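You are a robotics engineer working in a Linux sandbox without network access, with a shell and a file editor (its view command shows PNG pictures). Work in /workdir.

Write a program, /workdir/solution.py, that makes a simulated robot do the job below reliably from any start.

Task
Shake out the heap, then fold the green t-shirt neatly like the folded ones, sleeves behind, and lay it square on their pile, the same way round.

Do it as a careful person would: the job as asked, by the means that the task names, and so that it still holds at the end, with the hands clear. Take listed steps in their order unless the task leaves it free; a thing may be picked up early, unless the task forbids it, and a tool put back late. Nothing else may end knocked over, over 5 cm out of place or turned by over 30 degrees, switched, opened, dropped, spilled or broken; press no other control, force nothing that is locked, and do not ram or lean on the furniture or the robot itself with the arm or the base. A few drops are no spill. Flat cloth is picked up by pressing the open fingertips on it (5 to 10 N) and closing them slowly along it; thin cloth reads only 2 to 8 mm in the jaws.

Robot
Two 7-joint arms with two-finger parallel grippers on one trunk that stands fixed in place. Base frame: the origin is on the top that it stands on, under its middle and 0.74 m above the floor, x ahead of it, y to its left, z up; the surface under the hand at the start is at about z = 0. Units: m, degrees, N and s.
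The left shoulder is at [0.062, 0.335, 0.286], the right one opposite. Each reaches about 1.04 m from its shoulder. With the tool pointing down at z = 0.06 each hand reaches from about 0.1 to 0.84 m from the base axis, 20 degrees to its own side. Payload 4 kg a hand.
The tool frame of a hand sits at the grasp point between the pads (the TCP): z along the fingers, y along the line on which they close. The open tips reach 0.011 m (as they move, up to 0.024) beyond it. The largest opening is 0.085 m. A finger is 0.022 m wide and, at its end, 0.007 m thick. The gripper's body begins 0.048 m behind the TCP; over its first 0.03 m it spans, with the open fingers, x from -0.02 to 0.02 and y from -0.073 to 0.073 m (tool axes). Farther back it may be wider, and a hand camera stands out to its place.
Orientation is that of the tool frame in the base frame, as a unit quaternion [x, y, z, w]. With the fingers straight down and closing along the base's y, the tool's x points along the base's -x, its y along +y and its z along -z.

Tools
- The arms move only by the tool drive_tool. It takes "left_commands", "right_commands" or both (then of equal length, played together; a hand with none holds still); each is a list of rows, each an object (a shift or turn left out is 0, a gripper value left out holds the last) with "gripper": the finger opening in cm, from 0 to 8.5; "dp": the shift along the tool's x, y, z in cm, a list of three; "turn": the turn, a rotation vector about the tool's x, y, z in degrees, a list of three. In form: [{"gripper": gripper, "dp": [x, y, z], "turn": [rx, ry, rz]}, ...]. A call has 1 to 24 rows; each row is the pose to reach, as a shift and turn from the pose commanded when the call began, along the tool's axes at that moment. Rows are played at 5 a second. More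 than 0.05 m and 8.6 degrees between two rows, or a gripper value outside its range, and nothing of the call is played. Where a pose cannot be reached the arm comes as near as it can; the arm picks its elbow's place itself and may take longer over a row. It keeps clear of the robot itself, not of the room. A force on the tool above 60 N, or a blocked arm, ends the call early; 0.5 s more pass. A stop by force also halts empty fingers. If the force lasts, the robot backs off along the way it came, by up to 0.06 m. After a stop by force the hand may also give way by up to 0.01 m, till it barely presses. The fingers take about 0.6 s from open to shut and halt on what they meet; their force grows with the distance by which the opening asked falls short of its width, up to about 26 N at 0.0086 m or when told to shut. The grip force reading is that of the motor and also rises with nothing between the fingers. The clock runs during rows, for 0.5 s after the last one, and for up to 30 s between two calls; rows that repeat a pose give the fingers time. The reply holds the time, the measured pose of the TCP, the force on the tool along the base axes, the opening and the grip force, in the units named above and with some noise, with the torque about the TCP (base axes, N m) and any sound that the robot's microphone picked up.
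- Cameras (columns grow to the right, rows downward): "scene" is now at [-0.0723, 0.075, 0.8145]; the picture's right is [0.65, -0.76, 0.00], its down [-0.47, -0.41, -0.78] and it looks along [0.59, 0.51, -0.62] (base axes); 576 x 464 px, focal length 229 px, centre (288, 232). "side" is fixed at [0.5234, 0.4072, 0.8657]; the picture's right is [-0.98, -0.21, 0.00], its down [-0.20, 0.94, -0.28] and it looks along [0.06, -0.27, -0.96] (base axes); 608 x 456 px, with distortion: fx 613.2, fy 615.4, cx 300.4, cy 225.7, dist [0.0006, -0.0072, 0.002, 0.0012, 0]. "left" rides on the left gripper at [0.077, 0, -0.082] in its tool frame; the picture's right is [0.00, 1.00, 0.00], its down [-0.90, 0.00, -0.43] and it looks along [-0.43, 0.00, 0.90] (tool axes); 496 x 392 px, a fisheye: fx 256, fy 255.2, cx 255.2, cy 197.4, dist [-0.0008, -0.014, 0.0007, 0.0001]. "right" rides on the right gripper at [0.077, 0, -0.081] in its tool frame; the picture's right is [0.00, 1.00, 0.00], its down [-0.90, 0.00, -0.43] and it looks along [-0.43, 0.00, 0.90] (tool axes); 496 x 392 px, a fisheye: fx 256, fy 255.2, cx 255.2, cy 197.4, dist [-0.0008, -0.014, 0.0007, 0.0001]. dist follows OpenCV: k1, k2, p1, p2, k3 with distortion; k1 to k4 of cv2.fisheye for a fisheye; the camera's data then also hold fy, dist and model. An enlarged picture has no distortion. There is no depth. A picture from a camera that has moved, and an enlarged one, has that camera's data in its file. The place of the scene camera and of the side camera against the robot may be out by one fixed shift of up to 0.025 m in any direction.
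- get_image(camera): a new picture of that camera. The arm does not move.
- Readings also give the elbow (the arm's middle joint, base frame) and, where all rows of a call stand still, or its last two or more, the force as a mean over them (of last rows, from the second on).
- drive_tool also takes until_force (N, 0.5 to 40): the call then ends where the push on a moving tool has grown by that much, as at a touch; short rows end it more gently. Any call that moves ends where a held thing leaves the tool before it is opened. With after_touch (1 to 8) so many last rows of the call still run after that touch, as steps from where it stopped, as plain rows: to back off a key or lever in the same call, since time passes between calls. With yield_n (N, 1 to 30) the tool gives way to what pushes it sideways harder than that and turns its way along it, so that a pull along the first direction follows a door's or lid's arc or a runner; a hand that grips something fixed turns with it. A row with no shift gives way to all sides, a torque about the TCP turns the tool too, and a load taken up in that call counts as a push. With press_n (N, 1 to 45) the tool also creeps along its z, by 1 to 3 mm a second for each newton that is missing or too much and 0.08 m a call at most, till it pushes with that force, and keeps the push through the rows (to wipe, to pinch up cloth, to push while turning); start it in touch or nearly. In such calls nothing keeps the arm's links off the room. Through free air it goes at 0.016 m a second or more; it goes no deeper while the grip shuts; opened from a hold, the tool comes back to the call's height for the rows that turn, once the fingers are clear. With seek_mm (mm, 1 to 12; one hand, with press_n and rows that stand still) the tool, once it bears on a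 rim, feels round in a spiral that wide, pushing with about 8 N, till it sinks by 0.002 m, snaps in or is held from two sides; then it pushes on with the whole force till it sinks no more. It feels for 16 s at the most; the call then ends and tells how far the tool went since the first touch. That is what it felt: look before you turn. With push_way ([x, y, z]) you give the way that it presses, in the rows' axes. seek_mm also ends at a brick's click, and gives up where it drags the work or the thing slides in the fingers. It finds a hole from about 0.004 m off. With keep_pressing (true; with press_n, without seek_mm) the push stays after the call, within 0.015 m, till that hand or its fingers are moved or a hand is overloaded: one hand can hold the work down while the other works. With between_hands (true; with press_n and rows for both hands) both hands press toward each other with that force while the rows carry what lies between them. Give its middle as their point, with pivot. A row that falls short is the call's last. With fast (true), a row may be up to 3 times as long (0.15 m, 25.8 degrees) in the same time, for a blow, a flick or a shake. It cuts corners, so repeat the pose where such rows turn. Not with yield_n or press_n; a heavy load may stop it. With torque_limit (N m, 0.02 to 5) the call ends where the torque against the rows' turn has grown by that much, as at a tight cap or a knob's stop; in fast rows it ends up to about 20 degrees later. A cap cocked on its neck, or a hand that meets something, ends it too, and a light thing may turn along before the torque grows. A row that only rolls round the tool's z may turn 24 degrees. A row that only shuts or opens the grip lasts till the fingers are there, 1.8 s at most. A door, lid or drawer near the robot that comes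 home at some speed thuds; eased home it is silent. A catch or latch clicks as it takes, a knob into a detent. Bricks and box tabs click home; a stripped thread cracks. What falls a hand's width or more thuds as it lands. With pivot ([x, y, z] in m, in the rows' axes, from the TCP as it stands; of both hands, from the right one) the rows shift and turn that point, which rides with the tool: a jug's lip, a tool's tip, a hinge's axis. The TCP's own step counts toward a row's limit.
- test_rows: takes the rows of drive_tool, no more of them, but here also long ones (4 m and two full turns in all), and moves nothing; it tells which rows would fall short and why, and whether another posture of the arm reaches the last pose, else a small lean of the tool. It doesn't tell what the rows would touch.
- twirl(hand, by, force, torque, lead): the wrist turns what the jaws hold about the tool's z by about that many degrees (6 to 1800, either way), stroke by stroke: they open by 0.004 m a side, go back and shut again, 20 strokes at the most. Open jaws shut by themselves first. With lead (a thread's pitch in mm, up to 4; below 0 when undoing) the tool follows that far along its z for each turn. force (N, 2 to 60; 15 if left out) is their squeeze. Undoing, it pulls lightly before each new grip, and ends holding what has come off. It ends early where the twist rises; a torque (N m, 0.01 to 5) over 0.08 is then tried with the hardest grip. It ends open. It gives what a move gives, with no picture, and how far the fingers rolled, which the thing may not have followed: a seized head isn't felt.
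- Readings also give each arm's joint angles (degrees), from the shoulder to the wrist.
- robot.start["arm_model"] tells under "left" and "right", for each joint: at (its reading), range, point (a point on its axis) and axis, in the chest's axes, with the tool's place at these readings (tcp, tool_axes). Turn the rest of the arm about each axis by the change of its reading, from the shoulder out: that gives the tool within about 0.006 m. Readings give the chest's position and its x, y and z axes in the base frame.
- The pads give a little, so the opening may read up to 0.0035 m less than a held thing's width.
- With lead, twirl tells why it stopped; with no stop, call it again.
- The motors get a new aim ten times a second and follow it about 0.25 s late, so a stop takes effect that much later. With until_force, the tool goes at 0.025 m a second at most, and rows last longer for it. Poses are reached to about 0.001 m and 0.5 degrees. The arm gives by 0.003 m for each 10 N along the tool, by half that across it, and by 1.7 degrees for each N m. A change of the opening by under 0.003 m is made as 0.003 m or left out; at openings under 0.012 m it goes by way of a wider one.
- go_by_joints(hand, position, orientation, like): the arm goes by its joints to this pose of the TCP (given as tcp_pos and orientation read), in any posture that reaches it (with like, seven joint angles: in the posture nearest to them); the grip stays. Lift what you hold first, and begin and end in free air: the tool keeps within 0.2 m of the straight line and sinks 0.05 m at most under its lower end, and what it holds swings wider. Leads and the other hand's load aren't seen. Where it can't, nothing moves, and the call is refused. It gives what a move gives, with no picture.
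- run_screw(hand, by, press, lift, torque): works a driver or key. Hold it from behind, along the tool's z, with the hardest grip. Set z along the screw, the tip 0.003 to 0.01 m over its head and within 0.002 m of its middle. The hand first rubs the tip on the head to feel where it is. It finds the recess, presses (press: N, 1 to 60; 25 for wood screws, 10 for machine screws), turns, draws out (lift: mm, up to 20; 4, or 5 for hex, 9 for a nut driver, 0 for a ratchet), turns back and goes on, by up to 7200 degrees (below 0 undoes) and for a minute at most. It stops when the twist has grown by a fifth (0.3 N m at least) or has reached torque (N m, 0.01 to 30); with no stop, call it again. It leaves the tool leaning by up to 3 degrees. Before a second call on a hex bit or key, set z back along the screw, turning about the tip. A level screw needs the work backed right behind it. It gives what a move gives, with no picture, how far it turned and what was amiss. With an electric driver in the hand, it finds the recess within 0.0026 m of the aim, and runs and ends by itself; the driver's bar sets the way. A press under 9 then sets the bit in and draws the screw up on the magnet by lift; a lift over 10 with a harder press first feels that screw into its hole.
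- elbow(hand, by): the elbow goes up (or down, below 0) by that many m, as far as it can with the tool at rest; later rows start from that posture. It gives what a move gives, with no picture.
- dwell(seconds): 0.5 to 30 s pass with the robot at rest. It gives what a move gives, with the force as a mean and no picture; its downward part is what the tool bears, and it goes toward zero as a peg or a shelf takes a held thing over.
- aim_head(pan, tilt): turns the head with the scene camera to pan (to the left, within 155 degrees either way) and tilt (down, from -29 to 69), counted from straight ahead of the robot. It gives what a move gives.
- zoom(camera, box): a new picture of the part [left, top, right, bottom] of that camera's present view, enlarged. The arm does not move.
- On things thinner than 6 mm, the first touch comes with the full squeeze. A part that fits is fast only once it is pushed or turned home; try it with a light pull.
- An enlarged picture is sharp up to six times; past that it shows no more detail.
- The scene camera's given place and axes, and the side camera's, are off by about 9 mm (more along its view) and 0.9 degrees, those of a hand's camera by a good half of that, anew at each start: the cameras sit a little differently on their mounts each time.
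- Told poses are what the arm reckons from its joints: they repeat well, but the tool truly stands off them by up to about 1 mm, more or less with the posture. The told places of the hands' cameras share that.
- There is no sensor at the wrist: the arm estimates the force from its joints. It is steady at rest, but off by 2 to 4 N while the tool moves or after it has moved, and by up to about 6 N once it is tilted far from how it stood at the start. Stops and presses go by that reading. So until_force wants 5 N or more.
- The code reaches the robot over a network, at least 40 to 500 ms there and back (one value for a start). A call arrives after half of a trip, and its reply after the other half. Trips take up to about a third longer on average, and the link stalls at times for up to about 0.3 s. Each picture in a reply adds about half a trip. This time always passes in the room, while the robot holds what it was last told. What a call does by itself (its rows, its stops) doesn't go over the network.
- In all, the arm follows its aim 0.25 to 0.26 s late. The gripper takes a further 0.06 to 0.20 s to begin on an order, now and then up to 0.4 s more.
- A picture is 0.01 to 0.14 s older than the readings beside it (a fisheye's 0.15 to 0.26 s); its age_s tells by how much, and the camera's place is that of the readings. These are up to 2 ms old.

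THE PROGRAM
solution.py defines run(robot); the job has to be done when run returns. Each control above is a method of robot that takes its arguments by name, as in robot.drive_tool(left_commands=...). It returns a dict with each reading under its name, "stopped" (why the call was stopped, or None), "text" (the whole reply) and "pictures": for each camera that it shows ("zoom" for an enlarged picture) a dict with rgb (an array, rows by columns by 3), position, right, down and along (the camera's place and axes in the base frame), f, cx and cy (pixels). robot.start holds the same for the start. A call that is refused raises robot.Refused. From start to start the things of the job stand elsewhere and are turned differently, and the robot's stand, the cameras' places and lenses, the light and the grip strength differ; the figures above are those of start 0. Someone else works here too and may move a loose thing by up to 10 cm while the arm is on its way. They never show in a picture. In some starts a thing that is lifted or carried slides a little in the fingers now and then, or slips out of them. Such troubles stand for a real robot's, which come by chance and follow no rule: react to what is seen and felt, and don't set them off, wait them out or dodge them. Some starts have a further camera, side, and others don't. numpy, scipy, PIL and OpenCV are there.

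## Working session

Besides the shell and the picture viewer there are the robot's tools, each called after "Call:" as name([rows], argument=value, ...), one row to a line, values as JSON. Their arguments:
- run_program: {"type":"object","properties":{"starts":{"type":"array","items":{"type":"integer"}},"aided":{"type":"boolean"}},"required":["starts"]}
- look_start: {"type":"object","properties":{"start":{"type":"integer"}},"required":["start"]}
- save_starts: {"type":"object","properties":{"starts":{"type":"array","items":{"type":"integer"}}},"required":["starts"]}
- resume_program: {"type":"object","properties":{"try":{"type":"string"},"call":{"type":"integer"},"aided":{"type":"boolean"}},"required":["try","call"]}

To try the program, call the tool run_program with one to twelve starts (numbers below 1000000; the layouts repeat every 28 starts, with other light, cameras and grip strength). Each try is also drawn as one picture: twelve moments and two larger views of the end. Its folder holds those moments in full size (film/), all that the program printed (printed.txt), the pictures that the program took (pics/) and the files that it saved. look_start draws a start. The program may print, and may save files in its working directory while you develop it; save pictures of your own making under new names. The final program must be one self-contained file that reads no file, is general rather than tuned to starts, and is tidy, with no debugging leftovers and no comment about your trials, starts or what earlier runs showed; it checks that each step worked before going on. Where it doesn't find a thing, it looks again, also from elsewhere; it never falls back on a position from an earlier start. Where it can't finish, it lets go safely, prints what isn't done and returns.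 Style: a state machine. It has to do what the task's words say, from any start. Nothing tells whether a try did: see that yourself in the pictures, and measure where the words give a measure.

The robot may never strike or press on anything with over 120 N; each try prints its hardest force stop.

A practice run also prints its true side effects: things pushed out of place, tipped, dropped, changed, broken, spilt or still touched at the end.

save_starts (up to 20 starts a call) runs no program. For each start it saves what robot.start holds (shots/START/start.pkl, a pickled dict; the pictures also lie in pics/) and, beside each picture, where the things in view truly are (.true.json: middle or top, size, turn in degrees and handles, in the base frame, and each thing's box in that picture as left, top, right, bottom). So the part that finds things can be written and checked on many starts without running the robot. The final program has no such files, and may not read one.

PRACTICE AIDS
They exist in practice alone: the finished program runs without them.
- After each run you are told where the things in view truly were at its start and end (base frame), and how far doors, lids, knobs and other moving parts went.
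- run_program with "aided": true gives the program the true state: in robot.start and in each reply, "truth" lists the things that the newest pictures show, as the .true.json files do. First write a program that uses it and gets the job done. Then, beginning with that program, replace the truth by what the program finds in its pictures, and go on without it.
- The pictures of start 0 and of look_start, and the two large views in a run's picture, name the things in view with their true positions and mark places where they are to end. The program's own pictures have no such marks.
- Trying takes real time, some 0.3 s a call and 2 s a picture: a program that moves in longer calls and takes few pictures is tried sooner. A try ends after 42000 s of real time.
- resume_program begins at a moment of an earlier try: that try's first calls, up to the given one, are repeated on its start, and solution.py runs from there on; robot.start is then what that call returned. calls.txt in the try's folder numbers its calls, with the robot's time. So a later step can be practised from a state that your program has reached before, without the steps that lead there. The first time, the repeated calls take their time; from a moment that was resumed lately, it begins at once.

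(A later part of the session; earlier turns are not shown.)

View /workdir/view/r016.jpg

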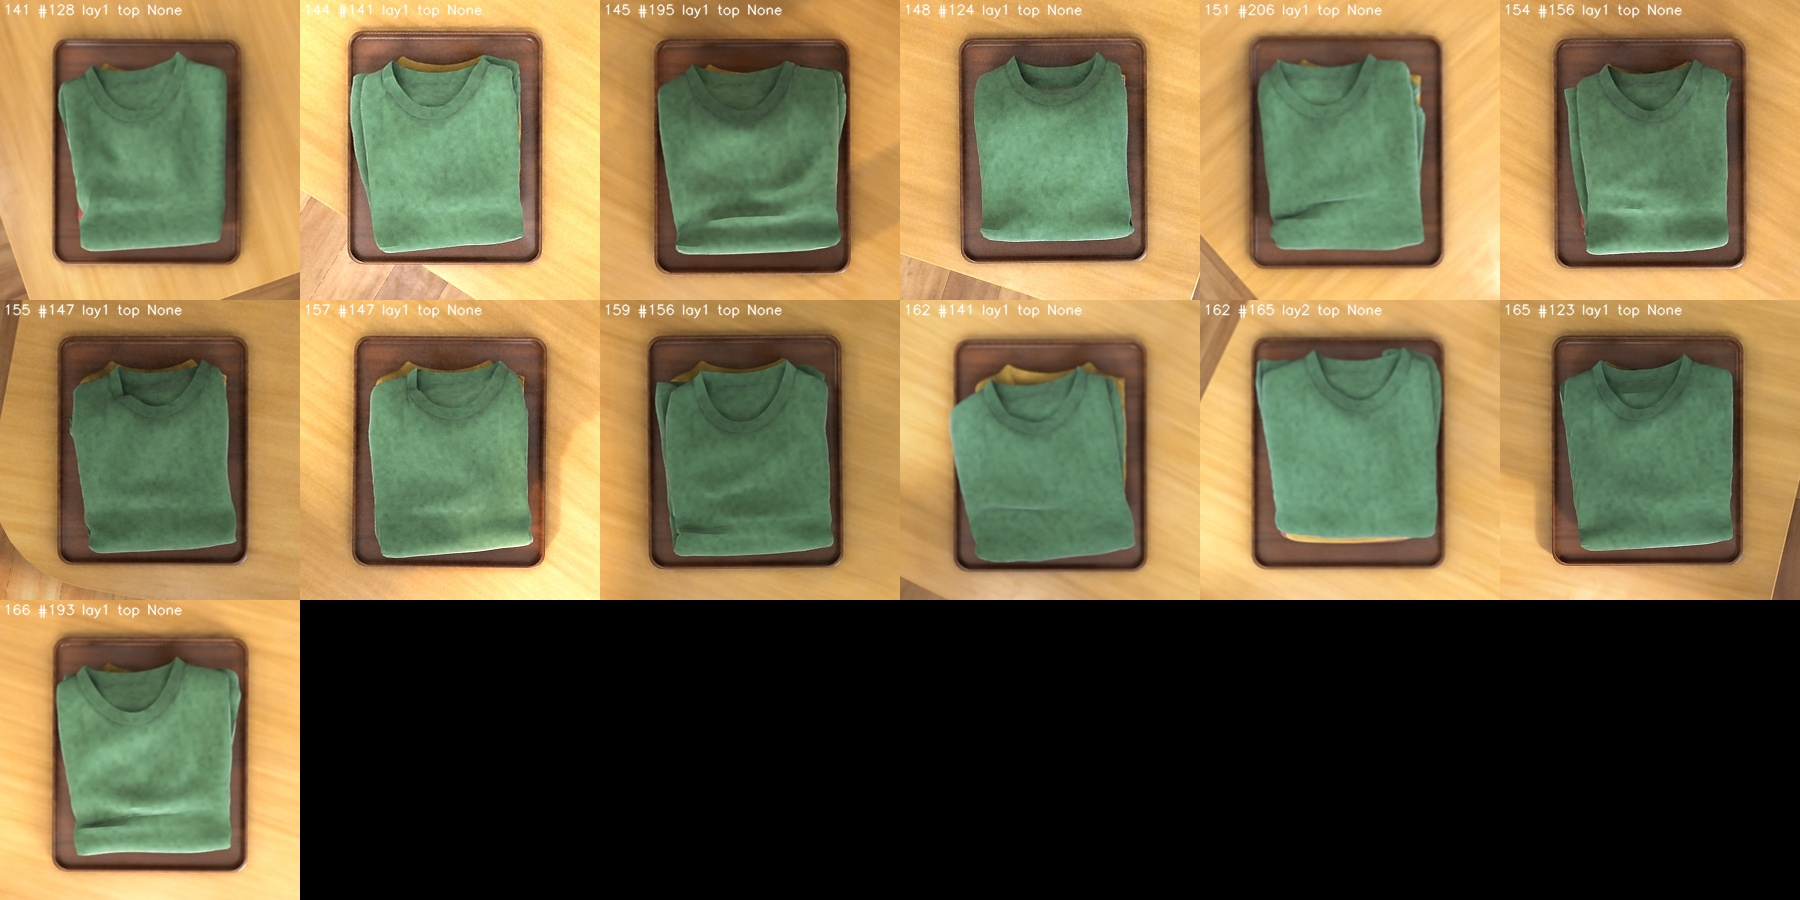

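```bash
cd /workdir; wc -l src/*; cat src/f_job.py
```

```text
  238 src/a_vis.py
  258 src/b_cloth.py
  245 src/c_rig.py
  254 src/d_plan.py
  226 src/e_hands.py
  476 src/f_job.py
   13 src/g_dbg.py
 1710 total
from e_hands import *  #CUT
# ---------------------------------------------------------------- The job

LOOKOUTS = np.array([(0.42, 0.46), (0.55, 0.25), (0.3, 0.6)])
HEM_SPAN, STRIP_WIDTH, FOLD_HALF, PINCH_DRAG, PACK_BITE, PACK_GROWTH = 0.3, 0.18, 0.085, 0.016, 0.036, 0.01
MOST_TRIES = {'survey': 3, 'fetch': 12, 'shake_out': 16, 'spread': 18, 'fold_side': 14, 'fold_hem': 8,
              'draw_pack': 8, 'fetch_tray': 8, 'stack': 8, 'return_tray': 10}
MOST_TROUBLES, MOST_ROUNDS = 20, 3


class Job:
    """The state machine. A state does one step and returns the next state.

    The `inspect` states look at what the last step left and choose the next one; after any trouble
    the hands put down what they hold and the last of them looks again.
    """

    def __init__(self, robot):
        self.rig = Rig(robot)
        self.hands = Hands(self.rig)
        self.tries, self.round, self.check = collections.Counter(), collections.Counter(), self.survey
        self.eye = self.table = self.bench = None
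        self.tray = self.tray_home = self.pile_on_tray = None
        self.where = self.outline = self.shirt = self.axis = self.pack = self.pack_goal = self.tray_goal = None
        self.held_at, self.folded, self.setbacks = [], set(), 0
        self.by_hem = self.well_placed = self.turned_over = False
        self.deeper, self.aim_off, self.error = 0.0, np.zeros(3), np.zeros(3)
        self.undone = 'the shirt is not folded and not on the pile'
        self.v = variants(self)  #DBG

    def run(self):
        state = self.survey
        while state:
            name = state.__name__
            self.tries[name] += 1
            self.round[name] += 1
            log('STATE', name, self.rig.last['clock'])  #DBG
            if self.tries[name] > MOST_TRIES.get(name, 80) or self.tries['troubles'] > MOST_TROUBLES:
                break
            try:
                state = state()
                self.setbacks *= name.startswith('inspect')
            except (Failed, ValueError, IndexError) as trouble:
                print(f'{name}: {trouble}')
                log('FAILED', name, trouble, '' if isinstance(trouble, Failed) else __import__('traceback').format_exc())  #DBG
                self.tries['troubles'] += 1
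                self.round['troubles'] += 1
                self.setbacks, self.well_placed = self.setbacks + 1, False
                self.deeper = min(self.deeper + 0.005, 0.01) if self.hands.taken else self.deeper
                self.attempt(self.hands.put_back)
                stuck = self.round['troubles'] > 3 and self.check in (self.inspect_strip, self.inspect_pack)
                state = self.start_over if stuck else self.check
            state = self.v.cut(name, state)  #DBG
        if self.tray_home and self.tray_is_away():
            self.attempt(self.return_tray)
            self.undone = '; '.join(filter(None, (self.undone, 'the tray may not be back in its place')))
        self.attempt(lambda: self.rig.travel({h: parked(h) for h in HANDS}))
        print(f'Not done: {self.undone}.' if self.undone else 'The shirt lies folded on the pile.')
        print('clock', self.rig.last['clock'], {k: v for k, v in self.tries.items() if k in MOST_TRIES})  #DBG

    def attempt(self, step):
        """Try a step; if it fails, open the hands where they are."""
        try:
            step()
        except Failed as trouble:
            print(trouble)
            log('FAILED attempt', trouble)  #DBG
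            self.hands.taken = {}
            self.rig.play({h: [shifted(self.rig.pose(h), grip=0.04)] for h in HANDS})

    # Looking

    def look_round(self, turn):
        """Pictures of the whole table from the head and from both hands."""
        rig, spot = self.rig, LOOKOUTS[turn % len(LOOKOUTS)]
        views = [rig.picture('scene')]
        rig.travel({h: rig.view_pose(h, spot * [1, SIDE[h]], 0.6) for h in sorted(HANDS, key=lambda h: -SIDE[h] * rig.tcp(h)[1])})
        return views + [rig.picture(camera) for camera in ('scene', *HANDS)]

    def look_at(self, place, half, height, **how):
        rig, other = self.rig, OTHER[self.eye]
        rig.travel({other: parked(other), self.eye: rig.view_pose(self.eye, place, height, **how)})
        return rig.close_up(self.eye, place, half)

    def see_shirt(self, half=0.3, z=0.004):
        for turn in range(4):
            self.outline = Outline.of_shirt(self.look_at(self.where, half, 0.52 + 0.03 * turn), self.where, z)
            log('LOOK', self.check.__name__, 'call', self.rig.n, 'area', self.outline.area, self.outline.whole)  #DBG
            place = self.outline.centre if self.outline.area > 0.004 else find_green(self.look_round(turn))
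            self.where, half = self.where if place is None else place, 0.36
            if self.outline.whole:
                return self.outline
        raise Failed('the shirt is not in sight as a whole')

    def place_tray(self, tray):
        self.tray, self.bench = tray, self.table is not None and Bench(self.table, tray)

    def follow_tray(self, seen):
        """Note where the tray is seen; if that is far from where it stood, it has to go back."""
        if self.bench and not self.tray_home and norm(seen.origin - self.tray.origin) > 0.12:
            self.tray_home = self.tray
        self.place_tray(seen.moved(turn=180 * (abs(wrap(seen.up - self.tray.up)) > 90)))

    def see_tray(self):
        """Look at the tray from above and, where the pile's top shirt shows, note how that lies on it."""
        for turn in range(4):
            view = self.look_at(self.tray.origin, 0.25 + 0.05 * turn, 0.48 + 0.04 * turn)
            fit, tray = fit_tray(view, self.tray)
            log('TRAY call', self.rig.n, fit, tray.origin, tray.up)  #DBG
            if fit > 0.6:
                shift = norm(tray.origin - self.tray.origin)
                self.follow_tray(tray)
                if shift < 0.05:
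                    break
            elif turn:
                self.follow_tray(max(map(find_tray, self.look_round(turn)), key=lambda f: f[0])[1])
        else:
            raise Failed('the tray is not in sight')
        fit, pile = find_pile(view, self.tray.origin)
        log('PILE', fit, pile and np.array(self.tray.offset_to(pile)))  #DBG
        if fit > 0.8 or (fit > 0.65 and not self.pile_on_tray):
            self.tray.up += 180 * (abs(wrap(pile.up - self.tray.up)) > 90)
            self.pile_on_tray = self.tray.offset_to(pile)
        return view

    def glance_at_tray(self):
        """Follow the tray if it has been moved; returns whether it shows in its place from where the hand is."""
        fit, tray = fit_tray(self.rig.picture(self.eye), self.tray)
        log('GLANCE call', self.rig.n, fit, self.tray.local(tray.origin), wrap(2 * (tray.up - self.tray.up)) / 2)  #DBG
        moved = norm(tray.origin - self.tray.origin) > 0.025
        if moved and fit > 0.88:
            self.follow_tray(tray)
        return fit > 0.65 and not moved

    def pile(self):
        return self.tray.moved(*self.pile_on_tray)

    def tray_is_away(self):
        x, y, turn = self.tray_home.offset_to(self.tray)
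        return max(math.hypot(x, y) / 0.012, abs(turn) / 5) > min(1 + self.tries['return_tray'], 3)

    def survey(self):
        views = self.look_round(self.tries['survey'] - 1)
        self.tray = max(map(find_tray, views), key=lambda f: f[0])[1]
        self.where = find_green(views)
        self.eye = 'left' if self.tray.origin[1] > 0 else 'right'
        views.append(self.see_tray())
        if self.where is None or not self.pile_on_tray:
            raise Failed('the green shirt or the pile is not in sight')
        score, table = find_table(views, [*self.tray.world(0.95 * rectangle(TRAY_SIZE)), self.where], self.tray.up)
        if score < 150:
            raise Failed('the edges of the table are not in sight')
        self.table = table
        self.place_tray(self.tray)
        log('TABLE', self.table.ravel(), 'green', self.where)  #DBG
        self.rig.call('aim_head', pan=float(np.clip(angle_of(self.tray.origin) * 0.5, -30, 35)), tilt=52)  #DBG
        return self.inspect

    def calibrate(self):
        """Look at the shirt with the wrist turned both ways, to find how the camera truly sits."""
        az, pics = bearing(self.eye, self.where), [self.outline.view.pic]
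        for roll in (-110, 110):
            view = self.look_at(self.where, 0.33, 0.52, rolls=(roll,), aside=0.05 * unit(az + roll))
            if Outline.of_shirt(view, self.where, 0.004).whole:
                pics.append(view.pic)
        self.rig.fix[self.eye] = camera_fix(pics, 0.005)
        self.see_tray()
        return self.inspect

    # Opening the shirt out

    def may_start_over(self):
        return self.tries['start_over'] < MOST_ROUNDS - 1

    def start_over(self):
        """Give up the folds that have been made."""
        self.round.clear()
        self.folded, self.turned_over, self.well_placed, self.deeper = set(), False, False, 0.0
        self.aim_off, self.error = np.zeros(3), np.zeros(3)
        self.undone = 'the shirt is not folded and not on the pile'
        return self.inspect

    def inspect(self):
        self.check = self.inspect
        self.shirt = shirt = Shirt(self.see_shirt())
        if not self.glance_at_tray():
            self.see_tray()
        if self.tray_home:
            return self.return_tray
        if shirt.lies_open:
            self.round['in vain'] = 0
        self.by_hem = bool(self.held_at) and shirt.shows_hem and self.round['in vain'] < 2
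        if self.bench.on_pile(self.where) or self.setbacks % 3 == 2:
            return self.fetch
        if not self.by_hem:
            return self.shake_out if pair_room(*self.tip_bites().values()) > 0.004 else self.fetch
        if self.eye not in self.rig.fix:
            return self.calibrate
        if shirt.lies_open and not shirt.face_up:
            self.round['open'] += 1
            log('ready', shirt.smooth, 'room', *self.first_fold(shirt.axis), fold_room(shirt.axis))  #DBG
            if (shirt.smooth and (self.well_placed or self.first_fold(shirt.axis)[0] > -0.005)) or self.round['open'] > 2:
                self.axis, self.round['troubles'] = shirt.axis, 0
                return self.fold_side
        return self.spread

    def tip_bites(self):
        """Two tips of the crumpled shirt, other than the two by which it was last shaken."""
        pairs = self.outline.tips()
        new = [p for p in pairs if not self.held_at or max(norm(self.held_at[-1] - tip).min() for tip, _ in p) > 0.09]
        return shared_out([self.bench.bite(self.outline, tip, inward, 0.04) for tip, inward in (new or pairs)[0]])

    def fetch(self):
        """Drag the shirt to where both hands reach it: by a corner of its hem, by a tip or, from the pile, by one side."""
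        bites, pile = list((self.spreading_bites() if self.by_hem else self.tip_bites()).values()), self.pile()
        if self.bench.on_pile(self.where):
            edges = {s: s * min(s * self.outline.side(pile, s, -0.05, -0.01), PILE_SIZE[0] / 2) for s in (-1, 1)}
            bites = [Bite(pile.world((x, -0.03)), pile.up + 90 * s, 0.04, floor=PILE_TOP) for s, x in edges.items()]
        hand, bite, to, trailing = self.bench.drag_target(bites)
        turn = wrap(angle_of(trailing - to) - bite.inward)
        heading = headings_for({hand: bite}, [({hand: to}, turn)])[hand]
        self.hands.pinch({hand: bite}, {hand: heading}, self.outline)
        high = 0.065 + 3 * bite.floor
        self.rig.move({hand: [within_reach(hand, xy, z, heading + share * turn)
                              for xy, z, share in ((bite.at, high, 0), (to, high, 1), (to, 0.01, 1))]}, 0.2)
        self.hands.let_go(angle_of(to - trailing))
        self.where = (to + trailing) / 2
        self.v.expect(Frame(to, angle_of(trailing - to)).world(mirrored([(0, -0.02), (0.08, norm(trailing - to) / 2), (0, norm(trailing - to) + 0.02)])))  #DBG
        return self.inspect

    def shake_out(self):
        """Lift the shirt by two tips, draw it taut, shake it and lay it down."""
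        bites, hang = self.tip_bites(), 0.36 if self.held_at else 0.29
        value, end = best_spot(lambda f: self.bench.lay_room(f, 0.44, hang, HUNG_BY_TIPS * [1, hang / 0.29], -0.02),
                               lambda f: np.maximum(edge_rooms(f.moved(0, hang, 180), 0.15).max(0) - 0.01, 0))
        log('PLAN shake', value, end.origin, end.up)  #DBG
        if value < -0.1:
            raise Failed('there is no room to shake the shirt out')
        span = min(0.3, norm(bites['left'].at - bites['right'].at) + (0.0 if self.held_at else 0.1))
        carry = Carry(self.hands, bites, self.outline, end, -1, span, hang)
        carry.lift()
        carry.stretch(0.47)
        carry.shake()
        carry.lay(0.01)
        self.where, self.round['in vain'] = end.world((0, hang / 2)), 0
        self.held_at.append(end.world([(-carry.span / 2, 0), (carry.span / 2, 0)]))
        self.v.expect(end.world(mirrored([(0, 0.29), (0.161, 0.29), (0.155, 0.05), (0.21, 0.03), (0.2, -0.01), (0, 0)])), self.v.start % 3 == 0)  #DBG
        return self.inspect

    def corner_bites(self, foot, inset, deep, thick=0.0):
        """Bites across the edge at y = 0 of the frame, near its two corners, by their side."""
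        bites = {}
        for side in (-1, 1):
            x = self.outline.side(foot, side, 0.015, 0.04) - side * inset
            bites[side] = self.bench.bite(self.outline, foot.world((x, self.outline.foot(foot, x))), foot.up, deep + self.deeper, thick)
        return bites

    def spreading_bites(self):
        return self.corner_bites(self.shirt.hem, 0.014, 0.024)

    def spread(self):
        """Lift the shirt by its hem, shake it and lay it open; which hand takes which corner decides which face is up.

        Where the hands can't take the corners so that it lands face down, it is laid crosswise, where they can.
        """
        corners = self.spreading_bites()
        rooms = {side: pair_room(corners[side], corners[-side]) for side in (-1, 1)}
        wanted = {True: 1, False: -1, None: max(rooms, key=rooms.get)}[self.shirt.face_up]
        if max(rooms.values()) < -0.004:
            return self.fetch
        final = rooms[wanted] > -0.004
        side, span = wanted if final else -wanted, norm(corners[1].at - corners[-1].at) + 0.004
        if final:
            value, end = best_spot(lambda f: self.bench.lay_room(f, span, 0.41, LYING_OPEN), lambda f: fold_room(f.moved(0, -0.026)))
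        else:
            value, end = best_spot(lambda f: self.bench.lay_room(f, span, 0.41, LYING_OPEN, 0.05),
                                   lambda f: edge_rooms(f.moved(0, -0.026), 0.147).min(0) - 0.01)
        log('PLAN', 'final' if final else 'swap', value, end.origin, end.up, 'side', side, 'span', span, 'rooms', np.array(self.bench.lay_room(end, span, 0.41, LYING_OPEN)), fold_room(end.moved(0, -0.026)), edge_rooms(end.moved(0, -0.026), 0.147))  #DBG
        if value < -0.2:
            raise Failed('there is no room to spread the shirt')
        carry = Carry(self.hands, {'left': corners[side], 'right': corners[-side]}, self.outline, end, -1, span, 0.41)
        carry.lift()
        if span < HEM_SPAN - 0.025:
            carry.stretch(HEM_SPAN)
        carry.shake()
        carry.lay(0.008, sweep=0.015)
        self.where, self.well_placed = end.world((0, 0.2)), final
        self.round['in vain'] += 1
        self.v.expect(end.moved(0, -0.026).world(FLAT), flip=side > 0, open=True)  #DBG
        return self.inspect

    # Folding

    def side_tips(self, axis, side):
        """The hem's corner and the sleeve's tip on one side, in the shirt's axes."""
        x = self.outline.side(axis, side, 0.015, 0.04)
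        local = axis.local(self.outline.points)
        local = local[np.abs(local[:, 1] - self.shirt.length + 0.12) < 0.08]
        tip = local[(side * local[:, 0] + 0.25 * local[:, 1]).argmax()] if len(local) else (0.0, 0.0)
        return np.array([(x, self.outline.foot(axis, x - side * 0.02) + 0.014), (tip[0], tip[1] - 0.004)])

    def side_bites(self, axis, side):
        """Bites at the hem's corner and at the sleeve on one side, as far as they still stick out."""
        (corner, tip), across, bites = self.side_tips(axis, side), axis.up + 90 * side, []
        if side * corner[0] > FOLD_HALF + 0.035:
            bites.append(self.bench.bite(self.outline, axis.world(corner), across, 0.025 + self.deeper))
        if side * tip[0] > FOLD_HALF + 0.035:
            sleeves = [self.bench.bite(self.outline, axis.world(tip - (side * inset, 0)), across, 0.034 + self.deeper)
                       for inset in (0.0, 0.015, 0.03, 0.045)]
            bites.append(max(sleeves, key=lambda b: min(pinch_leans(shared_out([*bites, b]))[1], 0.002)))
        return bites

    def first_fold(self, axis):
        """The room for the folds, the side to begin with, and how far to pull the shirt that way to free the other."""
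        options, tips = [], {side: self.side_tips(axis, side) for side in (-1, 1)}
        for side, pull in itertools.product(tips, (0.0, 0.025, 0.04, 0.055, 0.07)):
            pulled = axis.moved(side * pull)
            rooms = [min(self.bench.finger_room(axis.world(tips[side])), self.bench.finger_room(pulled.world(tips[side]), held=True)),
                     self.bench.finger_room(pulled.moved(side * PINCH_DRAG).world(tips[-side])),
                     2 * min(pinch_leans(shared_out(self.side_bites(axis, side)))[1], fold_room(pulled)) + 0.005]
            options.append((np.minimum(rooms, 0.003).sum() - 0.1 * pull + 0.001 * axis.world((side, 0))[0], min(rooms), side, pull))
        return max(options)[1:]

    def fold_side(self):
        """Fold one side with its sleeve onto the back."""
        self.check, axis = self.inspect_strip, self.axis
        sides = [s for s in (-1, 1) if self.side_bites(axis, s)]
        side, pull = max(sides, key=lambda s: s in self.folded), 0.0
        if len(sides) == 2 and not self.folded:
            _, side, pull = self.first_fold(axis)
        bites, half = shared_out(self.side_bites(axis, side)), FOLD_HALF
        if len(sides) == 1:
            half -= np.clip(0.5 * (abs(self.outline.side(axis, -side, 0.05, 0.36)) - STRIP_WIDTH / 2), -0.006, 0.006)
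        heights = {h: 0.009 if axis.local(b.at)[1] < 0.1 else 0.014 for h, b in bites.items()}
        log('FOLD side', side, 'pull', pull, 'half', half, {h: axis.local(b.grip) for h, b in bites.items()})  #DBG
        self.hands.fold(bites, self.outline, axis.world((side * half, 0)), axis.up + 90 * side, heights, sweep=0.012, pull=pull)
        self.folded.add(side)
        self.axis = axis.moved(side * (pull + PINCH_DRAG))
        self.v.expect(self.axis.world(np.clip(FLAT, [-0.088 if -1 in self.folded else -1, -1], [0.088 if 1 in self.folded else 1, 1])))  #DBG
        return self.inspect_strip

    def inspect_strip(self):
        self.check, outline, length = self.inspect_strip, self.see_shirt(), self.shirt.length
        neck = NECK_LINE + [0, length]
        unfolded = np.isin(np.sign(HEM_LINE[:, 0]), list(self.folded), invert=True)
        was = self.axis  #DBG
        self.axis = axis = outline.settle(self.axis, np.vstack([neck, HEM_LINE[unfolded | (np.abs(HEM_LINE[:, 0]) < 0.06)]]), 0.004)
        steps = np.linspace(0.04, length - 0.06, 12)
        widths = outline.ends(axis, 0, 1, steps) - outline.ends(axis, 0, -1, steps)
        log('STRIP shift', np.array(was.offset_to(axis)), 'neck', outline.match(axis, neck, 0.008), 'edges', np.array([outline.ends(axis, 0, s, steps) for s in (-1, 1)]), 'widths', widths)  #DBG
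        if outline.match(axis, neck, 0.008) < 0.5 or abs(outline.foot(axis, 0.0, 0.05)) > 0.04:
            return self.start_over
        if any(self.side_bites(axis, side) for side in (-1, 1)):
            return self.fold_side if self.round['fold_side'] < 5 else self.start_over
        self.axis = outline.centred(axis, 0.04, length - 0.06)
        off_middle = abs(self.axis.local(axis.world((0, length)))[0])
        log('NECK off', off_middle)  #DBG
        uneven = abs(np.median(widths) - STRIP_WIDTH) > 0.022 or np.abs(widths - STRIP_WIDTH).max() > 0.04 or off_middle > 0.022
        if (uneven and self.may_start_over()) or pair_room(*self.hem_bites().values()) < -0.01:
            return self.start_over
        return self.fold_hem

    def hem_bites(self):
        corners = self.corner_bites(self.axis, 0.018, 0.032, thick=0.003)
        return {'left': corners[-1], 'right': corners[1]}

    def fold_hem(self):
        """Fold the hem up to the shoulders."""
        axis, length = self.axis, self.shirt.length
        line = axis.world((0, length - PILE_SIZE[1] + PACK_GROWTH))
        self.hands.fold(self.hem_bites(), self.outline, line, axis.up, {h: 0.02 for h in HANDS}, sweep=0.03, widen=0.003)
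        self.where = axis.world((0, length - PILE_SIZE[1] / 2 - PINCH_DRAG))
        self.v.expect(Frame(self.where, axis.up).world(PILE_LINE))  #DBG
        return self.inspect_pack

    # Stacking

    def pack_bites(self):
        """Bites at the folded edge, for hands that will lay the shirt face up."""
        corners = self.corner_bites(self.pack.fold, 0.018, PACK_BITE, thick=0.005)
        side = 1 if self.turned_over else -1
        return {'left': corners[side], 'right': corners[-side]}

    def inspect_pack(self):
        self.check, self.undone = self.inspect_pack, 'the folded shirt is not on the pile'
        self.see_tray()
        self.pack = pack = Pack(self.see_shirt(0.22, 0.012), self.axis.up)
        untidy = pack.misfit > 0.032 or max(pack.width - PILE_SIZE[0], pack.length - PILE_SIZE[1], pack.stray) > 0.018
        if pack.misfit > 0.06 or (untidy and self.may_start_over()):
            return self.start_over
        self.pack_goal, self.tray_goal = self.bench.stacking_plan(self.eye, pack.fold)
        if self.pack_goal and self.round['draw_pack'] < 2:
            return self.draw_pack
        return self.fetch_tray if self.tray_goal and not self.pack_goal else self.stack

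    def draw_pack(self):
        """Draw the pack out of the tray's way."""
        bites, fold = self.pack_bites(), self.pack.fold.moved(0, 0.01)
        span = norm(bites['left'].at - bites['right'].at)
        Carry(self.hands, bites, self.outline, self.pack_goal.moved(0, 0.025), -1, span, 0.0).draw(fold, sweep=0.015)
        self.axis = self.pack_goal
        self.where = self.axis.world((0, self.pack.length / 2))
        self.v.expect(Frame(self.where, self.axis.up).world(PILE_LINE))  #DBG
        return self.inspect_pack

    def fetch_tray(self):
        """Slide the tray to where both hands reach over the pile."""
        self.tray_home = self.tray_home or self.tray
        self.hands.slide_tray(self.eye, self.tray, self.tray_goal)
        self.place_tray(self.tray_goal)
        self.v.tray(self.tray_goal)  #DBG
        return self.check

    def stack(self):
        """Lift the pack by its folded edge and lay it, collar first and face up, on the pile."""
        bites, tab = self.pack_bites(), PACK_BITE + self.deeper
        aim_off = self.aim_off - 0.6 * np.clip(self.error, [-0.02, -0.02, -6], [0.02, 0.02, 6])

        def end():
            return self.pile().moved(*aim_off).moved(0, tab - 0.008 - self.pack.length / 2)

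        span = norm(bites['left'].at - bites['right'].at) + 0.004
        carry = Carry(self.hands, bites, self.outline, end(), 1, span, self.pack.length - tab, floor=PILE_TOP)
        self.check = self.start_over
        carry.lift()
        self.glance_at_tray()
        carry.end = end()
        self.check, self.turned_over, self.aim_off = self.inspect_stack, True, aim_off
        carry.lay(0.012, sweep=0.025)
        self.v.expect(self.pile().world(PILE_LINE), up=False)  #DBG
        return self.inspect_stack

    def inspect_stack(self):
        self.check, self.undone = self.inspect_stack, 'the shirt does not lie neatly on the pile'
        self.outline = Outline.of_shirt(self.see_tray(), self.tray.origin, PILE_TOP + 0.012)
        log('LOOK inspect_stack call', self.rig.n)  #DBG
        self.where = self.outline.centre
        if not self.outline.whole:
            return self.start_over
        self.pack = pack = Pack(self.outline, self.pile().up)
        self.error = error = np.array(self.pile().offset_to(pack.middle))
        beyond = np.abs(error[:2]) + np.abs([pack.width, pack.length] - np.array(PILE_SIZE)) / 2 + 0.1 * np.radians(abs(error[2]))
        face_up = collar_mark(self.outline, pack.neck, 0.034) > 0.7
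        shapely = face_up and pack.misfit < 0.026 and pack.stray < 0.016 and pack.off_middle < 0.028
        log('RESULT', self.v.start, 'lay', self.tries['stack'], 'err', error, 'size', pack.width, pack.length, 'stray', pack.stray, 'neck', pack.off_middle, 'mark', collar_mark(self.outline, pack.neck, 0.034), 'beyond', beyond, 'shapely', shapely, 'call', self.rig.n)  #DBG
        shapely = shapely and not self.v.again()  #DBG
        if shapely and beyond.max() < 0.026:
            self.undone = None
        elif shapely and self.round['stack'] < 3:
            self.tray_goal = pair_room(*self.pack_bites().values()) < 0 and self.bench.restacking_plan(self.eye)
            if self.tray_goal or pair_room(*self.pack_bites().values()) > -0.01:
                return self.fetch_tray if self.tray_goal else self.stack
        if self.undone and self.may_start_over():
            return self.start_over
        return self.put_away

    def put_away(self):
        """See that the tray is back in its place."""
        self.check = self.put_away
        if self.tray_home and self.round['put_away'] > 1:
            self.see_tray()
        return self.return_tray if self.tray_home and self.tray_is_away() else None

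    def return_tray(self):
        """Slide the tray back to where it stood."""
        if self.tray_is_away():
            self.hands.slide_tray(self.eye, self.tray, self.tray_home)
            self.place_tray(self.tray_home)
            self.v.tray(self.tray_home)  #DBG
        else:
            self.tray_home = None
        return self.check


def run(robot):
    Job(robot).run()
```

View /workdir/runs/016_start166/film.png

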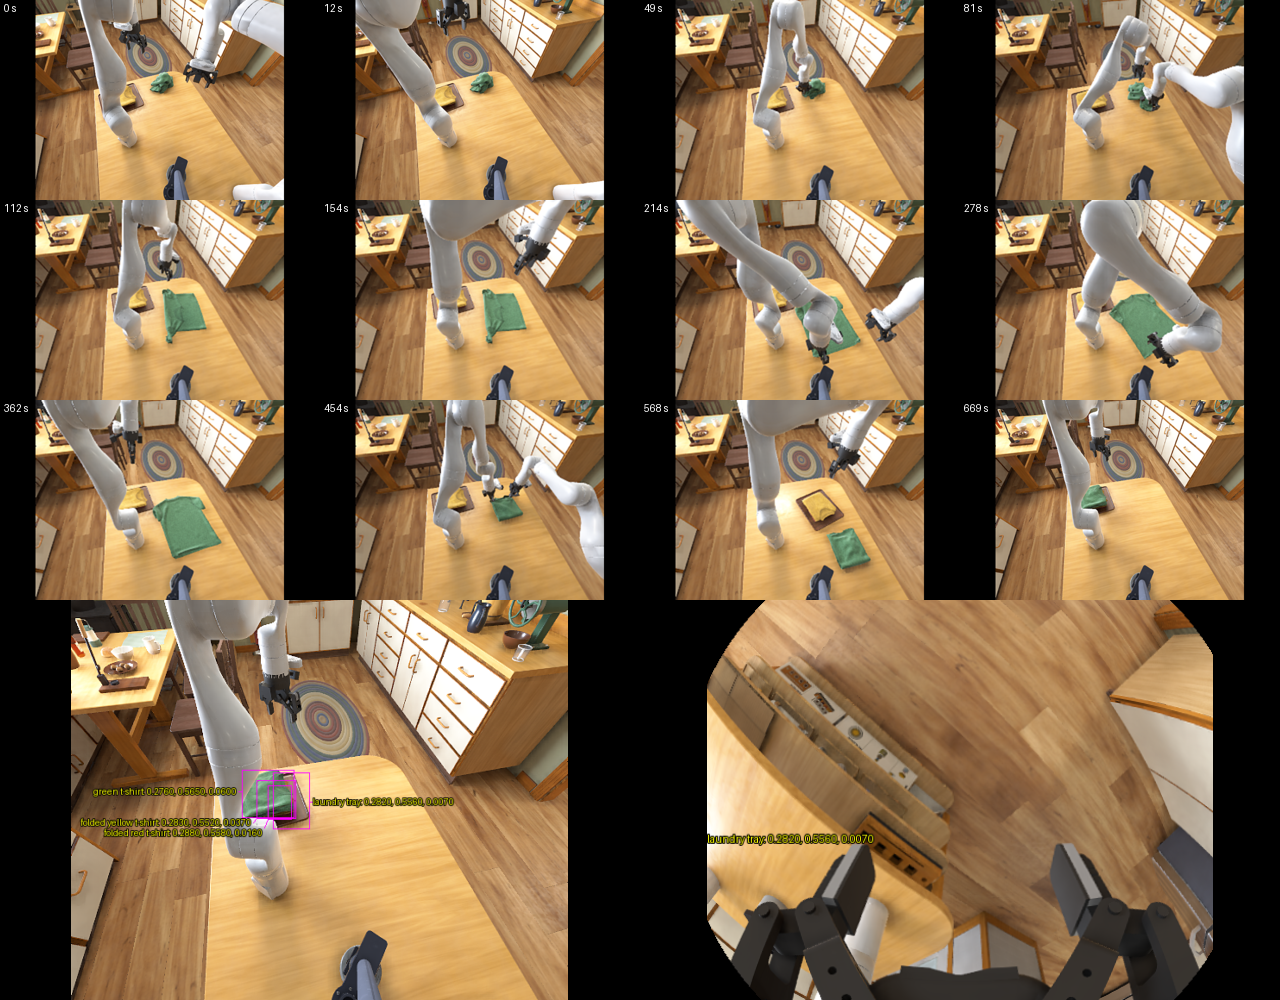

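View /workdir/view/p016.jpg

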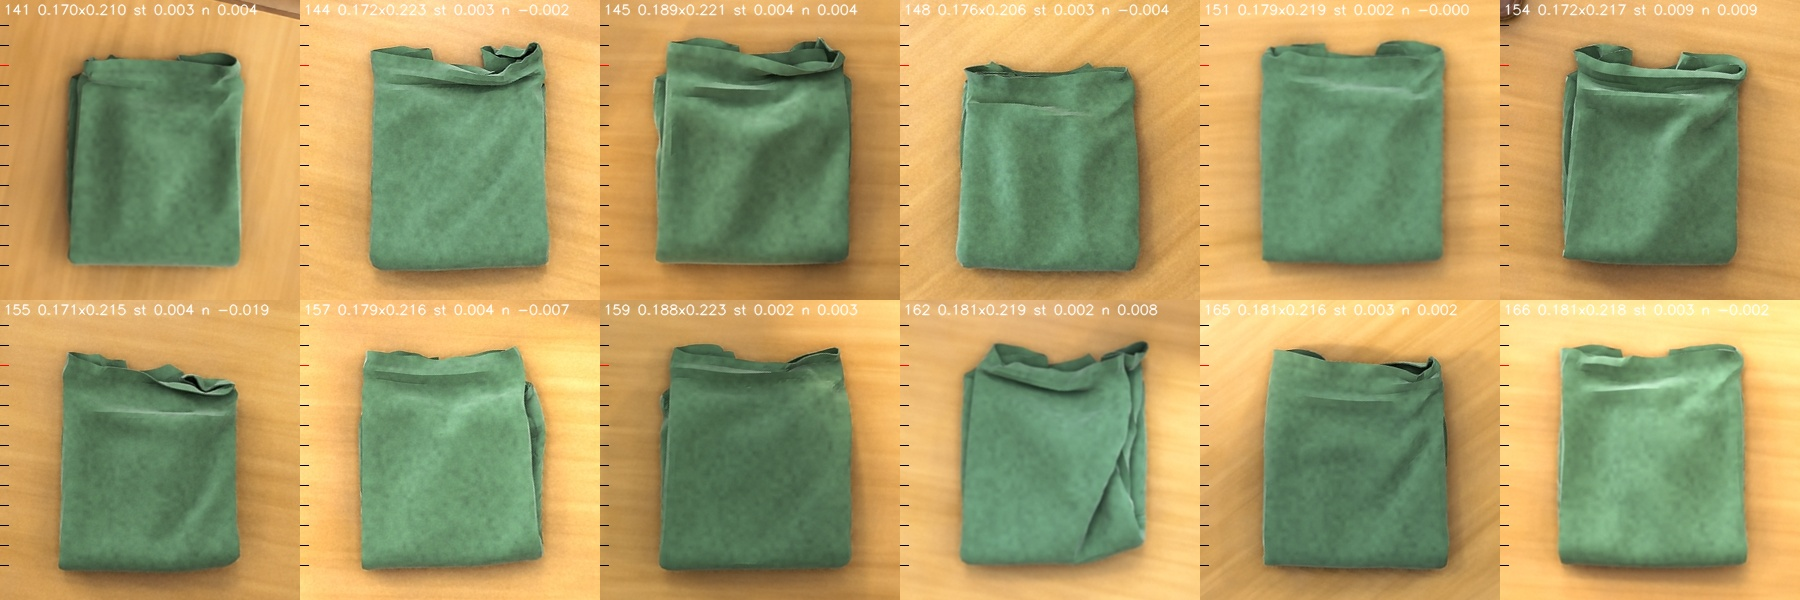

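```bash
cd /workdir; cat src/e_hands.py; cat src/g_dbg.py; python3 dev/pstat.py | tail -20
```

```text
from d_plan import *  #CUT
# ---------------------------------------------------------------- Handling cloth

HOLDS = 0.0008


def shared_out(bites):
    """The hands for one or two bites."""
    if len(bites) == 1:
        return {max(HANDS, key=bites[0].room): bites[0]}
    order = max((bites, bites[::-1]), key=lambda b: pair_room(*b) + 0.1 * arms_apart(b[0].at, b[1].at))
    return dict(zip(HANDS, order))


def headings_for(bites, stations):
    """Wrist headings for the bites that last through the stations (places, turn), the cameras not facing each other."""
    options = {}
    for hand, bite in bites.items():
        options[hand] = []
        for heading in wrap(bite.inward + 90) + np.arange(-360, 361, 180):
            twist = max(abs(heading + turn - bearing(hand, at[hand])) for at, turn in [({hand: bite.at}, 0), *stations])
            gap = bites[OTHER[hand]].at - bite.at if len(bites) > 1 else np.ones(2)
            options[hand].append((twist + 30 * max(twist - MOST_TWIST, 0), norm(gap) < 0.25 and gap @ unit(heading) > 0, heading))
    best = min(itertools.product(*options.values()), key=lambda c: sum(o[0] for o in c) + 100 * sum(o[1] for o in c) ** 4)
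    log('headings', best)  #DBG
    return {h: o[2] for h, o in zip(options, best)}


class Hands:
    """Pinching, folding and letting go of cloth, and sliding the tray."""

    def __init__(self, rig):
        self.rig, self.taken = rig, {}

    def come_down(self, low, above):
        """Bring the hands over these poses and down to a height above them; an idle hand is parked."""
        rig = self.rig
        goals = {h: within_reach(h, low[h][:2], HOVER + 0.01, low[h][3], low[h][4:6]) if h in low else parked(h) for h in HANDS}
        order = sorted(HANDS, key=lambda h: (h in low, -rig.off(h, parked(h))))
        try:
            rig.travel({h: goals[h] for h in order})
        except Failed:
            rig.travel({h: parked(h) for h in order[::-1]})
            rig.travel({h: goals[h] for h in order[::-1]})
        rig.move({h: within_reach(h, p[:2], p[2] + above, p[3], p[4:6], p[6]) for h, p in low.items()})

    def touch_down(self, low):
        for _ in range(2):
            self.rig.feel(low, 12)
            if all(self.rig.pose(h)[2] < p[2] + 0.014 for h, p in low.items()):
                return
        raise Failed('something is in the way of the fingers')

    def pinch(self, bites, headings, outline):
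        """Take the cloth at the bites; a hand that comes up empty tries once more, opened wider."""
        rig, (leans, room) = self.rig, pinch_leans(bites)
        if room < -0.012:
            raise Failed('the cloth is out of reach')
        low = {h: pose(b.at, b.floor + 0.004 + b.thick + 0.0002 * norm(leans[h]), headings[h], leans[h], b.opening) for h, b in bites.items()}
        log('pinch', low, room)  #DBG
        self.come_down(low, 0.05)
        if not all(outline.still_at(rig.picture(h), b.at) for h, b in bites.items()):
            raise Failed('the shirt has been moved')
        self.press_and_close(low, 7)
        empty = {h: shifted(p, grip=p[6] + 0.012) for h, p in low.items() if rig.opening(h) < HOLDS}
        if empty:
            log('AGAIN', *empty)  #DBG
            rig.move({h: [shifted(p, z=0.015), shifted(p, z=0.015, grip=p[6])] for h, p in empty.items()}, 0.1)
            self.press_and_close(empty, 9)
        self.check_hold()

    def press_and_close(self, low, force):
        """Press the open fingertips on the cloth, allowing for the offset in the force reading, and close them along it."""
        rig = self.rig
        self.touch_down(low)
        self.taken.update({h: rig.pose(h) for h in low})
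        offset = np.clip(max(rig.last[h + '_force'][2] for h in low), 0, 3)
        stopped = rig.play({h: [self.taken[h]] * 6 + [shifted(self.taken[h], grip=0.0)] for h in low}, press_n=float(force + offset))
        if stopped:
            raise Failed(stopped)

    def check_hold(self):
        for hand in self.taken:
            if self.rig.opening(hand) < HOLDS:
                raise Failed(f'the {hand} hand holds no cloth')

    def let_go(self, way=0.0, sweep=0.0):
        """Open, brush the edge on in the way it travelled, and rise."""
        rig, paths = self.rig, {}
        for hand in self.taken:
            p = rig.pose(hand)
            paths[hand] = [shifted(p, grip=min(rig.opening(hand) + 0.022, WIDE_OPEN)), shifted(p),
                           *[within_reach(hand, p[:2] + far * unit(way), p[2] + up, p[3], p[4:6])
                             for far, up in ((sweep, 0), (sweep + 0.008, 0.04))]]
        rig.move(paths, 0.1)
        self.taken = {}

    def put_back(self):
        """Lower what the hands still hold to where they took it, and let go."""
        rig = self.rig
        if self.taken:
            now = {h: rig.pose(h) for h in self.taken}
            if any(norm(now[h][:3] - p[:3]) > 0.03 for h, p in self.taken.items()):
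                over = {h: within_reach(h, p[:2], p[2] + 0.05, p[3], p[4:6]) for h, p in self.taken.items()}
                rig.play(rig.rows({h: [shifted(now[h], z=max(0.08 - now[h][2], 0)), over[h]] for h in now}, 0.15))
                rig.feel({h: shifted(rig.pose(h), z=p[2] + 0.005 - rig.pose(h)[2]) for h, p in self.taken.items()}, 12)
            self.let_go()

    def fold(self, bites, outline, line, across, heights, sweep, widen=0.0, pull=0.0):
        """Turn the held edge over the line through the point `line`, in the direction `across`.

        Before that, the whole cloth is drawn back by `pull`.
        """
        way = unit(across)
        radius = {h: (line - b.grip) @ way for h, b in bites.items()}
        middle = np.mean([b.at for b in bites.values()], 0)
        starts = {h: b.at - pull * way for h, b in bites.items()}
        ends = {h: b.grip + (2 * radius[h] - pull - 0.01 - b.opening / 4) * way + widen * unit(angle_of(b.at - middle))
                for h, b in bites.items()}
        headings, apart = headings_for(bites, [(starts, 0), (ends, 0)]), leans_apart(ends)
        self.pinch(bites, headings, outline)
        if pull:
            self.rig.move({h: within_reach(h, starts[h], 0.01, headings[h], self.taken[h][4:6]) for h in bites}, 0.08)
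        path = {h: [] for h in bites}
        for share in np.linspace(0, 1, math.ceil(max(6, 3 * max(radius.values()) / 0.034)) + 1)[1:]:
            along, rise = (1 - math.cos(math.pi * share)) / 2, math.sin(math.pi * share)
            for h in bites:
                z = 0.004 + along * (heights[h] - 0.004) + 0.8 * radius[h] * rise
                lean = along * apart[h] + (1 - along) * self.taken[h][4:6]
                path[h].append(within_reach(h, starts[h] + along * (ends[h] - starts[h]), z, headings[h], lean))
        self.rig.move(path, rest=1)
        self.let_go(across, sweep)

    def slide_tray(self, hand, tray, goal):
        """Take the tray by its rim and slide it along the table."""
        rig, turn = self.rig, wrap(goal.up - tray.up)
        rim = Bite(tray.world((0, TRAY_SIZE[1] / 2 + 0.003)), tray.up + 180, 0.021)
        heading = headings_for({hand: rim}, [({hand: rim_grip(goal)[0]}, turn)])[hand]
        path = []
        for share in np.linspace(0, 1, 9):
            xy, lean = rim_grip(tray.toward(goal, share))
            path.append(pose(xy, 0.005, heading + share * turn, lean))
        self.come_down({hand: shifted(path[0], grip=rim.opening)}, 0.065)
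        self.touch_down({hand: path[0]})
        rig.move({hand: [path[0], shifted(path[0], grip=0.0), path[0]]}, 0.05)
        try:
            if rig.opening(hand) < 0.002:
                raise Failed('the fingers missed the rim of the tray')
            stopped = rig.play(rig.rows({hand: path[1:]}, 0.05, rest=1), until_force=20)
            if stopped:
                raise Failed(stopped)
        finally:
            p = rig.pose(hand)
            rig.move({hand: [shifted(p, grip=rim.opening), shifted(p), shifted(p, -0.1 * np.radians(p[4:6]), 0.1)]}, 0.12)


class Carry:
    """Two hands that hold one edge and move as one, to lay the cloth so that they end at y = 0 of the frame `end`.

    Their state is the place and height of their middle, the direction in which they face and their distance.
    The cloth hangs by `hang` and is drawn along by DRAG once it lies; `sign` is the left hand's side in `end`.
    """

    def __init__(self, hands, bites, outline, end, sign, span, hang, floor=0.0):
        self.hands, self.rig = hands, hands.rig
        self.end, self.sign, self.span, self.hang, self.floor = end, sign, span, hang, floor
        left, right = bites['left'], bites['right']
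        self.now = np.array([*(left.at + right.at) / 2, max(left.floor, right.floor), facing(left.at, right.at), norm(left.at - right.at)])
        self.body = unit(left.inward) + unit(right.inward)
        stations = [self.state(0, 0), self.top()]
        headings = headings_for(bites, [(self.places(s), s[3] - self.now[3]) for s in stations])
        self.offset = {h: headings[h] - self.now[3] for h in HANDS}
        hands.pinch(bites, headings, outline)

    def state(self, y, z):
        return np.array([*self.end.world((0, y)), self.floor + z, wrap(self.end.up + 90 + 90 * self.sign), self.span])

    def top(self):
        return self.state(self.hang + DRAG + 0.02, self.hang + 0.04)

    def places(self, state):
        return {h: state[:2] + SIDE[h] * state[4] / 2 * unit(state[3] + 90) for h in HANDS}

    def poses(self, states, step=0.036):
        path = {h: [] for h in HANDS}
        for state in states:
            change = state - self.now
            count = max(1, math.ceil(max((norm(change[:3]) + abs(change[4]) / 2) / step, abs(change[3]) / 6)))
            for s in np.linspace(self.now, state, count + 1)[1:]:
                places = self.places(s)
                for h, lean in leans_apart(places).items():
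                    path[h].append(within_reach(h, places[h], s[2], self.offset[h] + s[3], lean))
            self.now = state
        return path

    def lift(self):
        clear, top = self.now + [0, 0, 0.04, 0, 0], self.top()
        free = self.now + [*(0.15 * self.hang * self.body), 0, 0, 0]
        free += 0.3 * (top - free)
        free[2] = top[2] - 0.03
        self.rig.move(self.poses([clear, free, top]), rest=1)
        self.hands.check_hold()

    def stretch(self, most):
        """Draw the hands apart till the cloth is taut."""
        self.rig.feel({h: path[-1] for h, path in self.poses([np.append(self.now[:4], most)], 1.0).items()}, 5)
        self.hands.check_hold()
        self.span = self.now[4] = norm(self.rig.pose('left')[:2] - self.rig.pose('right')[:2]) - 0.015
        log('SPAN', self.span)  #DBG

    def shake(self):
        top = self.now
        self.rig.move(self.poses([top - [0, 0, 0.07, 0, 0], top] * 3, 0.1), 0.7, rest=1)
        self.hands.check_hold()

    def draw(self, fold, sweep):
        """Draw the cloth along the table from where its held edge lies."""
        way = [trailed(fold, share * (self.end.origin - fold.origin)) for share in np.linspace(0.2, 1, 5)]
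        states = [np.array([*f.origin, 0.02, wrap(f.up), self.span]) for f in way]
        self.rig.move(self.poses([*states, self.state(0, 0.01)], 0.028), rest=1)
        self.hands.let_go(self.end.up + 180, sweep)

    def lay(self, height, sweep=0.0):
        states = [self.state(self.hang + DRAG, self.hang + 0.005), self.state(DRAG, height + 0.008), self.state(0, height)]
        self.rig.move(self.poses(states), rest=1)
        self.hands.let_go(self.end.up + 180, sweep)
from f_job import *  #CUT
FLAT = mirrored([(0.161, 0), (0.161, 0.26), (0.205, 0.243), (0.247, 0.322), (0.132, 0.39), (0.064, 0.424), (0.052, 0.438), (0.03, 0.43), (0, 0.427)][::-1])
MODE = 'full'
class variants:
    def __init__(s, job):
        s.job, s.robot = job, job.rig.robot; s.fake = type(s.robot).__name__ == 'Fake3'
        m = re.search(r'(\d+)$', os.getcwd()); s.start = int(m.group(1)) if m else 0
    def expect(s, poly, up=None, flip=False, open=False):
        if s.fake: s.robot.expect(poly, up, flip, open)
    def tray(s, goal):
        if s.fake: s.robot.move_tray(goal)
    def again(s): return (MODE == 'again') and s.job.tries['stack'] < 2
    def cut(s, name, state): return state
tart141 94 l w 3.6 op 43 close  4.0 edge  24.0 tilt -3.9>-3.8 z 11.9> 7.4 fz -1.6> 8.0 ff 37 dt 2.4 j6  22
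tart141 94 r w 3.6 op 43 close  4.0 edge -12.0 tilt -3.6>-4.0 z  8.6> 4.7 fz  0.6> 9.5 ff 37 dt 2.4 j6  15
tart151 144 l w 3.6 op 43 close  4.0 edge  -0.0 tilt -4.1>-4.1 z  8.0> 3.1 fz  2.1> 8.2 ff 42 dt 2.8 j6  15
tart155 97 l w 3.6 op 43 close  4.0 edge  -0.0 tilt -3.9>-4.2 z  7.7> 3.3 fz  1.3>11.3 ff 33 dt 3.2 j6  22
tart155 97 r w 3.6 op 43 close  4.0 edge -18.0 tilt -3.8>-4.6 z 10.1> 5.9 fz  0.8> 9.9 ff 33 dt 3.2 j6  20
tart114 109 r w 3.7 op 48 close  3.6 edge -18.0 tilt -3.6>-4.3 z 12.7> 5.1 fz -2.4> 6.7 ff 31 dt 3.0 j6  20
tart145 145 l w 3.9 op 43 close  4.0 edge   0.0 tilt -4.0>-4.3 z  8.0> 3.1 fz  1.6>10.6 ff 24 dt 2.4 j6  20
tart125 89 r w 4.0 op 43 close  4.0 edge -12.0 tilt -4.1>-4.3 z 12.2> 4.9 fz -0.2> 6.9 ff 44 dt 3.0 j6  22
tart128 91 r w 4.0 op 43 close -4.0 edge  12.0 tilt  3.9> 4.3 z 11.9> 4.2 fz -0.6> 7.1 ff 35 dt 3.0 j6  33
tart102 89 l w 4.1 op 43 close -4.0 edge -18.0 tilt  4.1> 4.5 z 12.6> 6.5 fz -2.2> 6.7 ff 22 dt 2.3 j6  -1
tart165 88 l w 4.3 op 43 close -4.0 edge -18.0 tilt  3.9> 4.2 z 10.4> 6.0 fz -0.7> 9.2 ff 25 dt 2.6 j6   7
tart165 88 r w 4.3 op 43 close -4.0 edge   0.0 tilt  3.9> 3.8 z  7.1> 5.0 fz -0.7> 7.5 ff 25 dt 2.6 j6  21
start84 274 l w 4.4 op 43 close  4.0 edge   6.0 tilt -3.9>-4.3 z 11.0> 5.5 fz  2.7> 7.0 ff 41 dt 3.0 j6   4
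tart157 97 l w 4.4 op 43 close  4.0 edge   0.0 tilt -4.0>-4.0 z  7.0> 3.4 fz  1.5>10.4 ff 27 dt 3.2 j6  20
tart130 88 r w 4.5 op 43 close -4.0 edge -12.0 tilt  4.1> 4.2 z 11.6> 5.2 fz -0.5> 6.4 ff 27 dt 3.1 j6  34
tart148 89 l w 4.5 op 43 close -4.0 edge -24.0 tilt  4.0> 4.2 z 11.8> 6.6 fz  0.1> 8.0 ff 21 dt 6.8 j6  -5
start94 178 l w 5.2 op 43 close  4.0 edge  12.0 tilt -3.6>-3.9 z 11.6> 4.4 fz  0.4> 7.5 ff 29 dt 2.9 j6  30
tart106 172 r w 6.1 op 53 close  3.2 edge -18.0 tilt -3.0>-3.6 z 12.4> 6.0 fz  0.8> 7.8 ff 15 dt 6.4 j6  28
tart124 139 l w 6.6 op 53 close  3.2 edge  12.0 tilt -3.3>-3.5 z 12.0> 4.9 fz  0.0> 7.3 ff  8 dt 2.9 j6  29
tart148 89 r w 6.7 op 43 close -4.0 edge -12.0 tilt  3.8> 4.0 z  9.6> 5.3 fz  1.7> 8.4 ff 10 dt 6.8 j6  36
```

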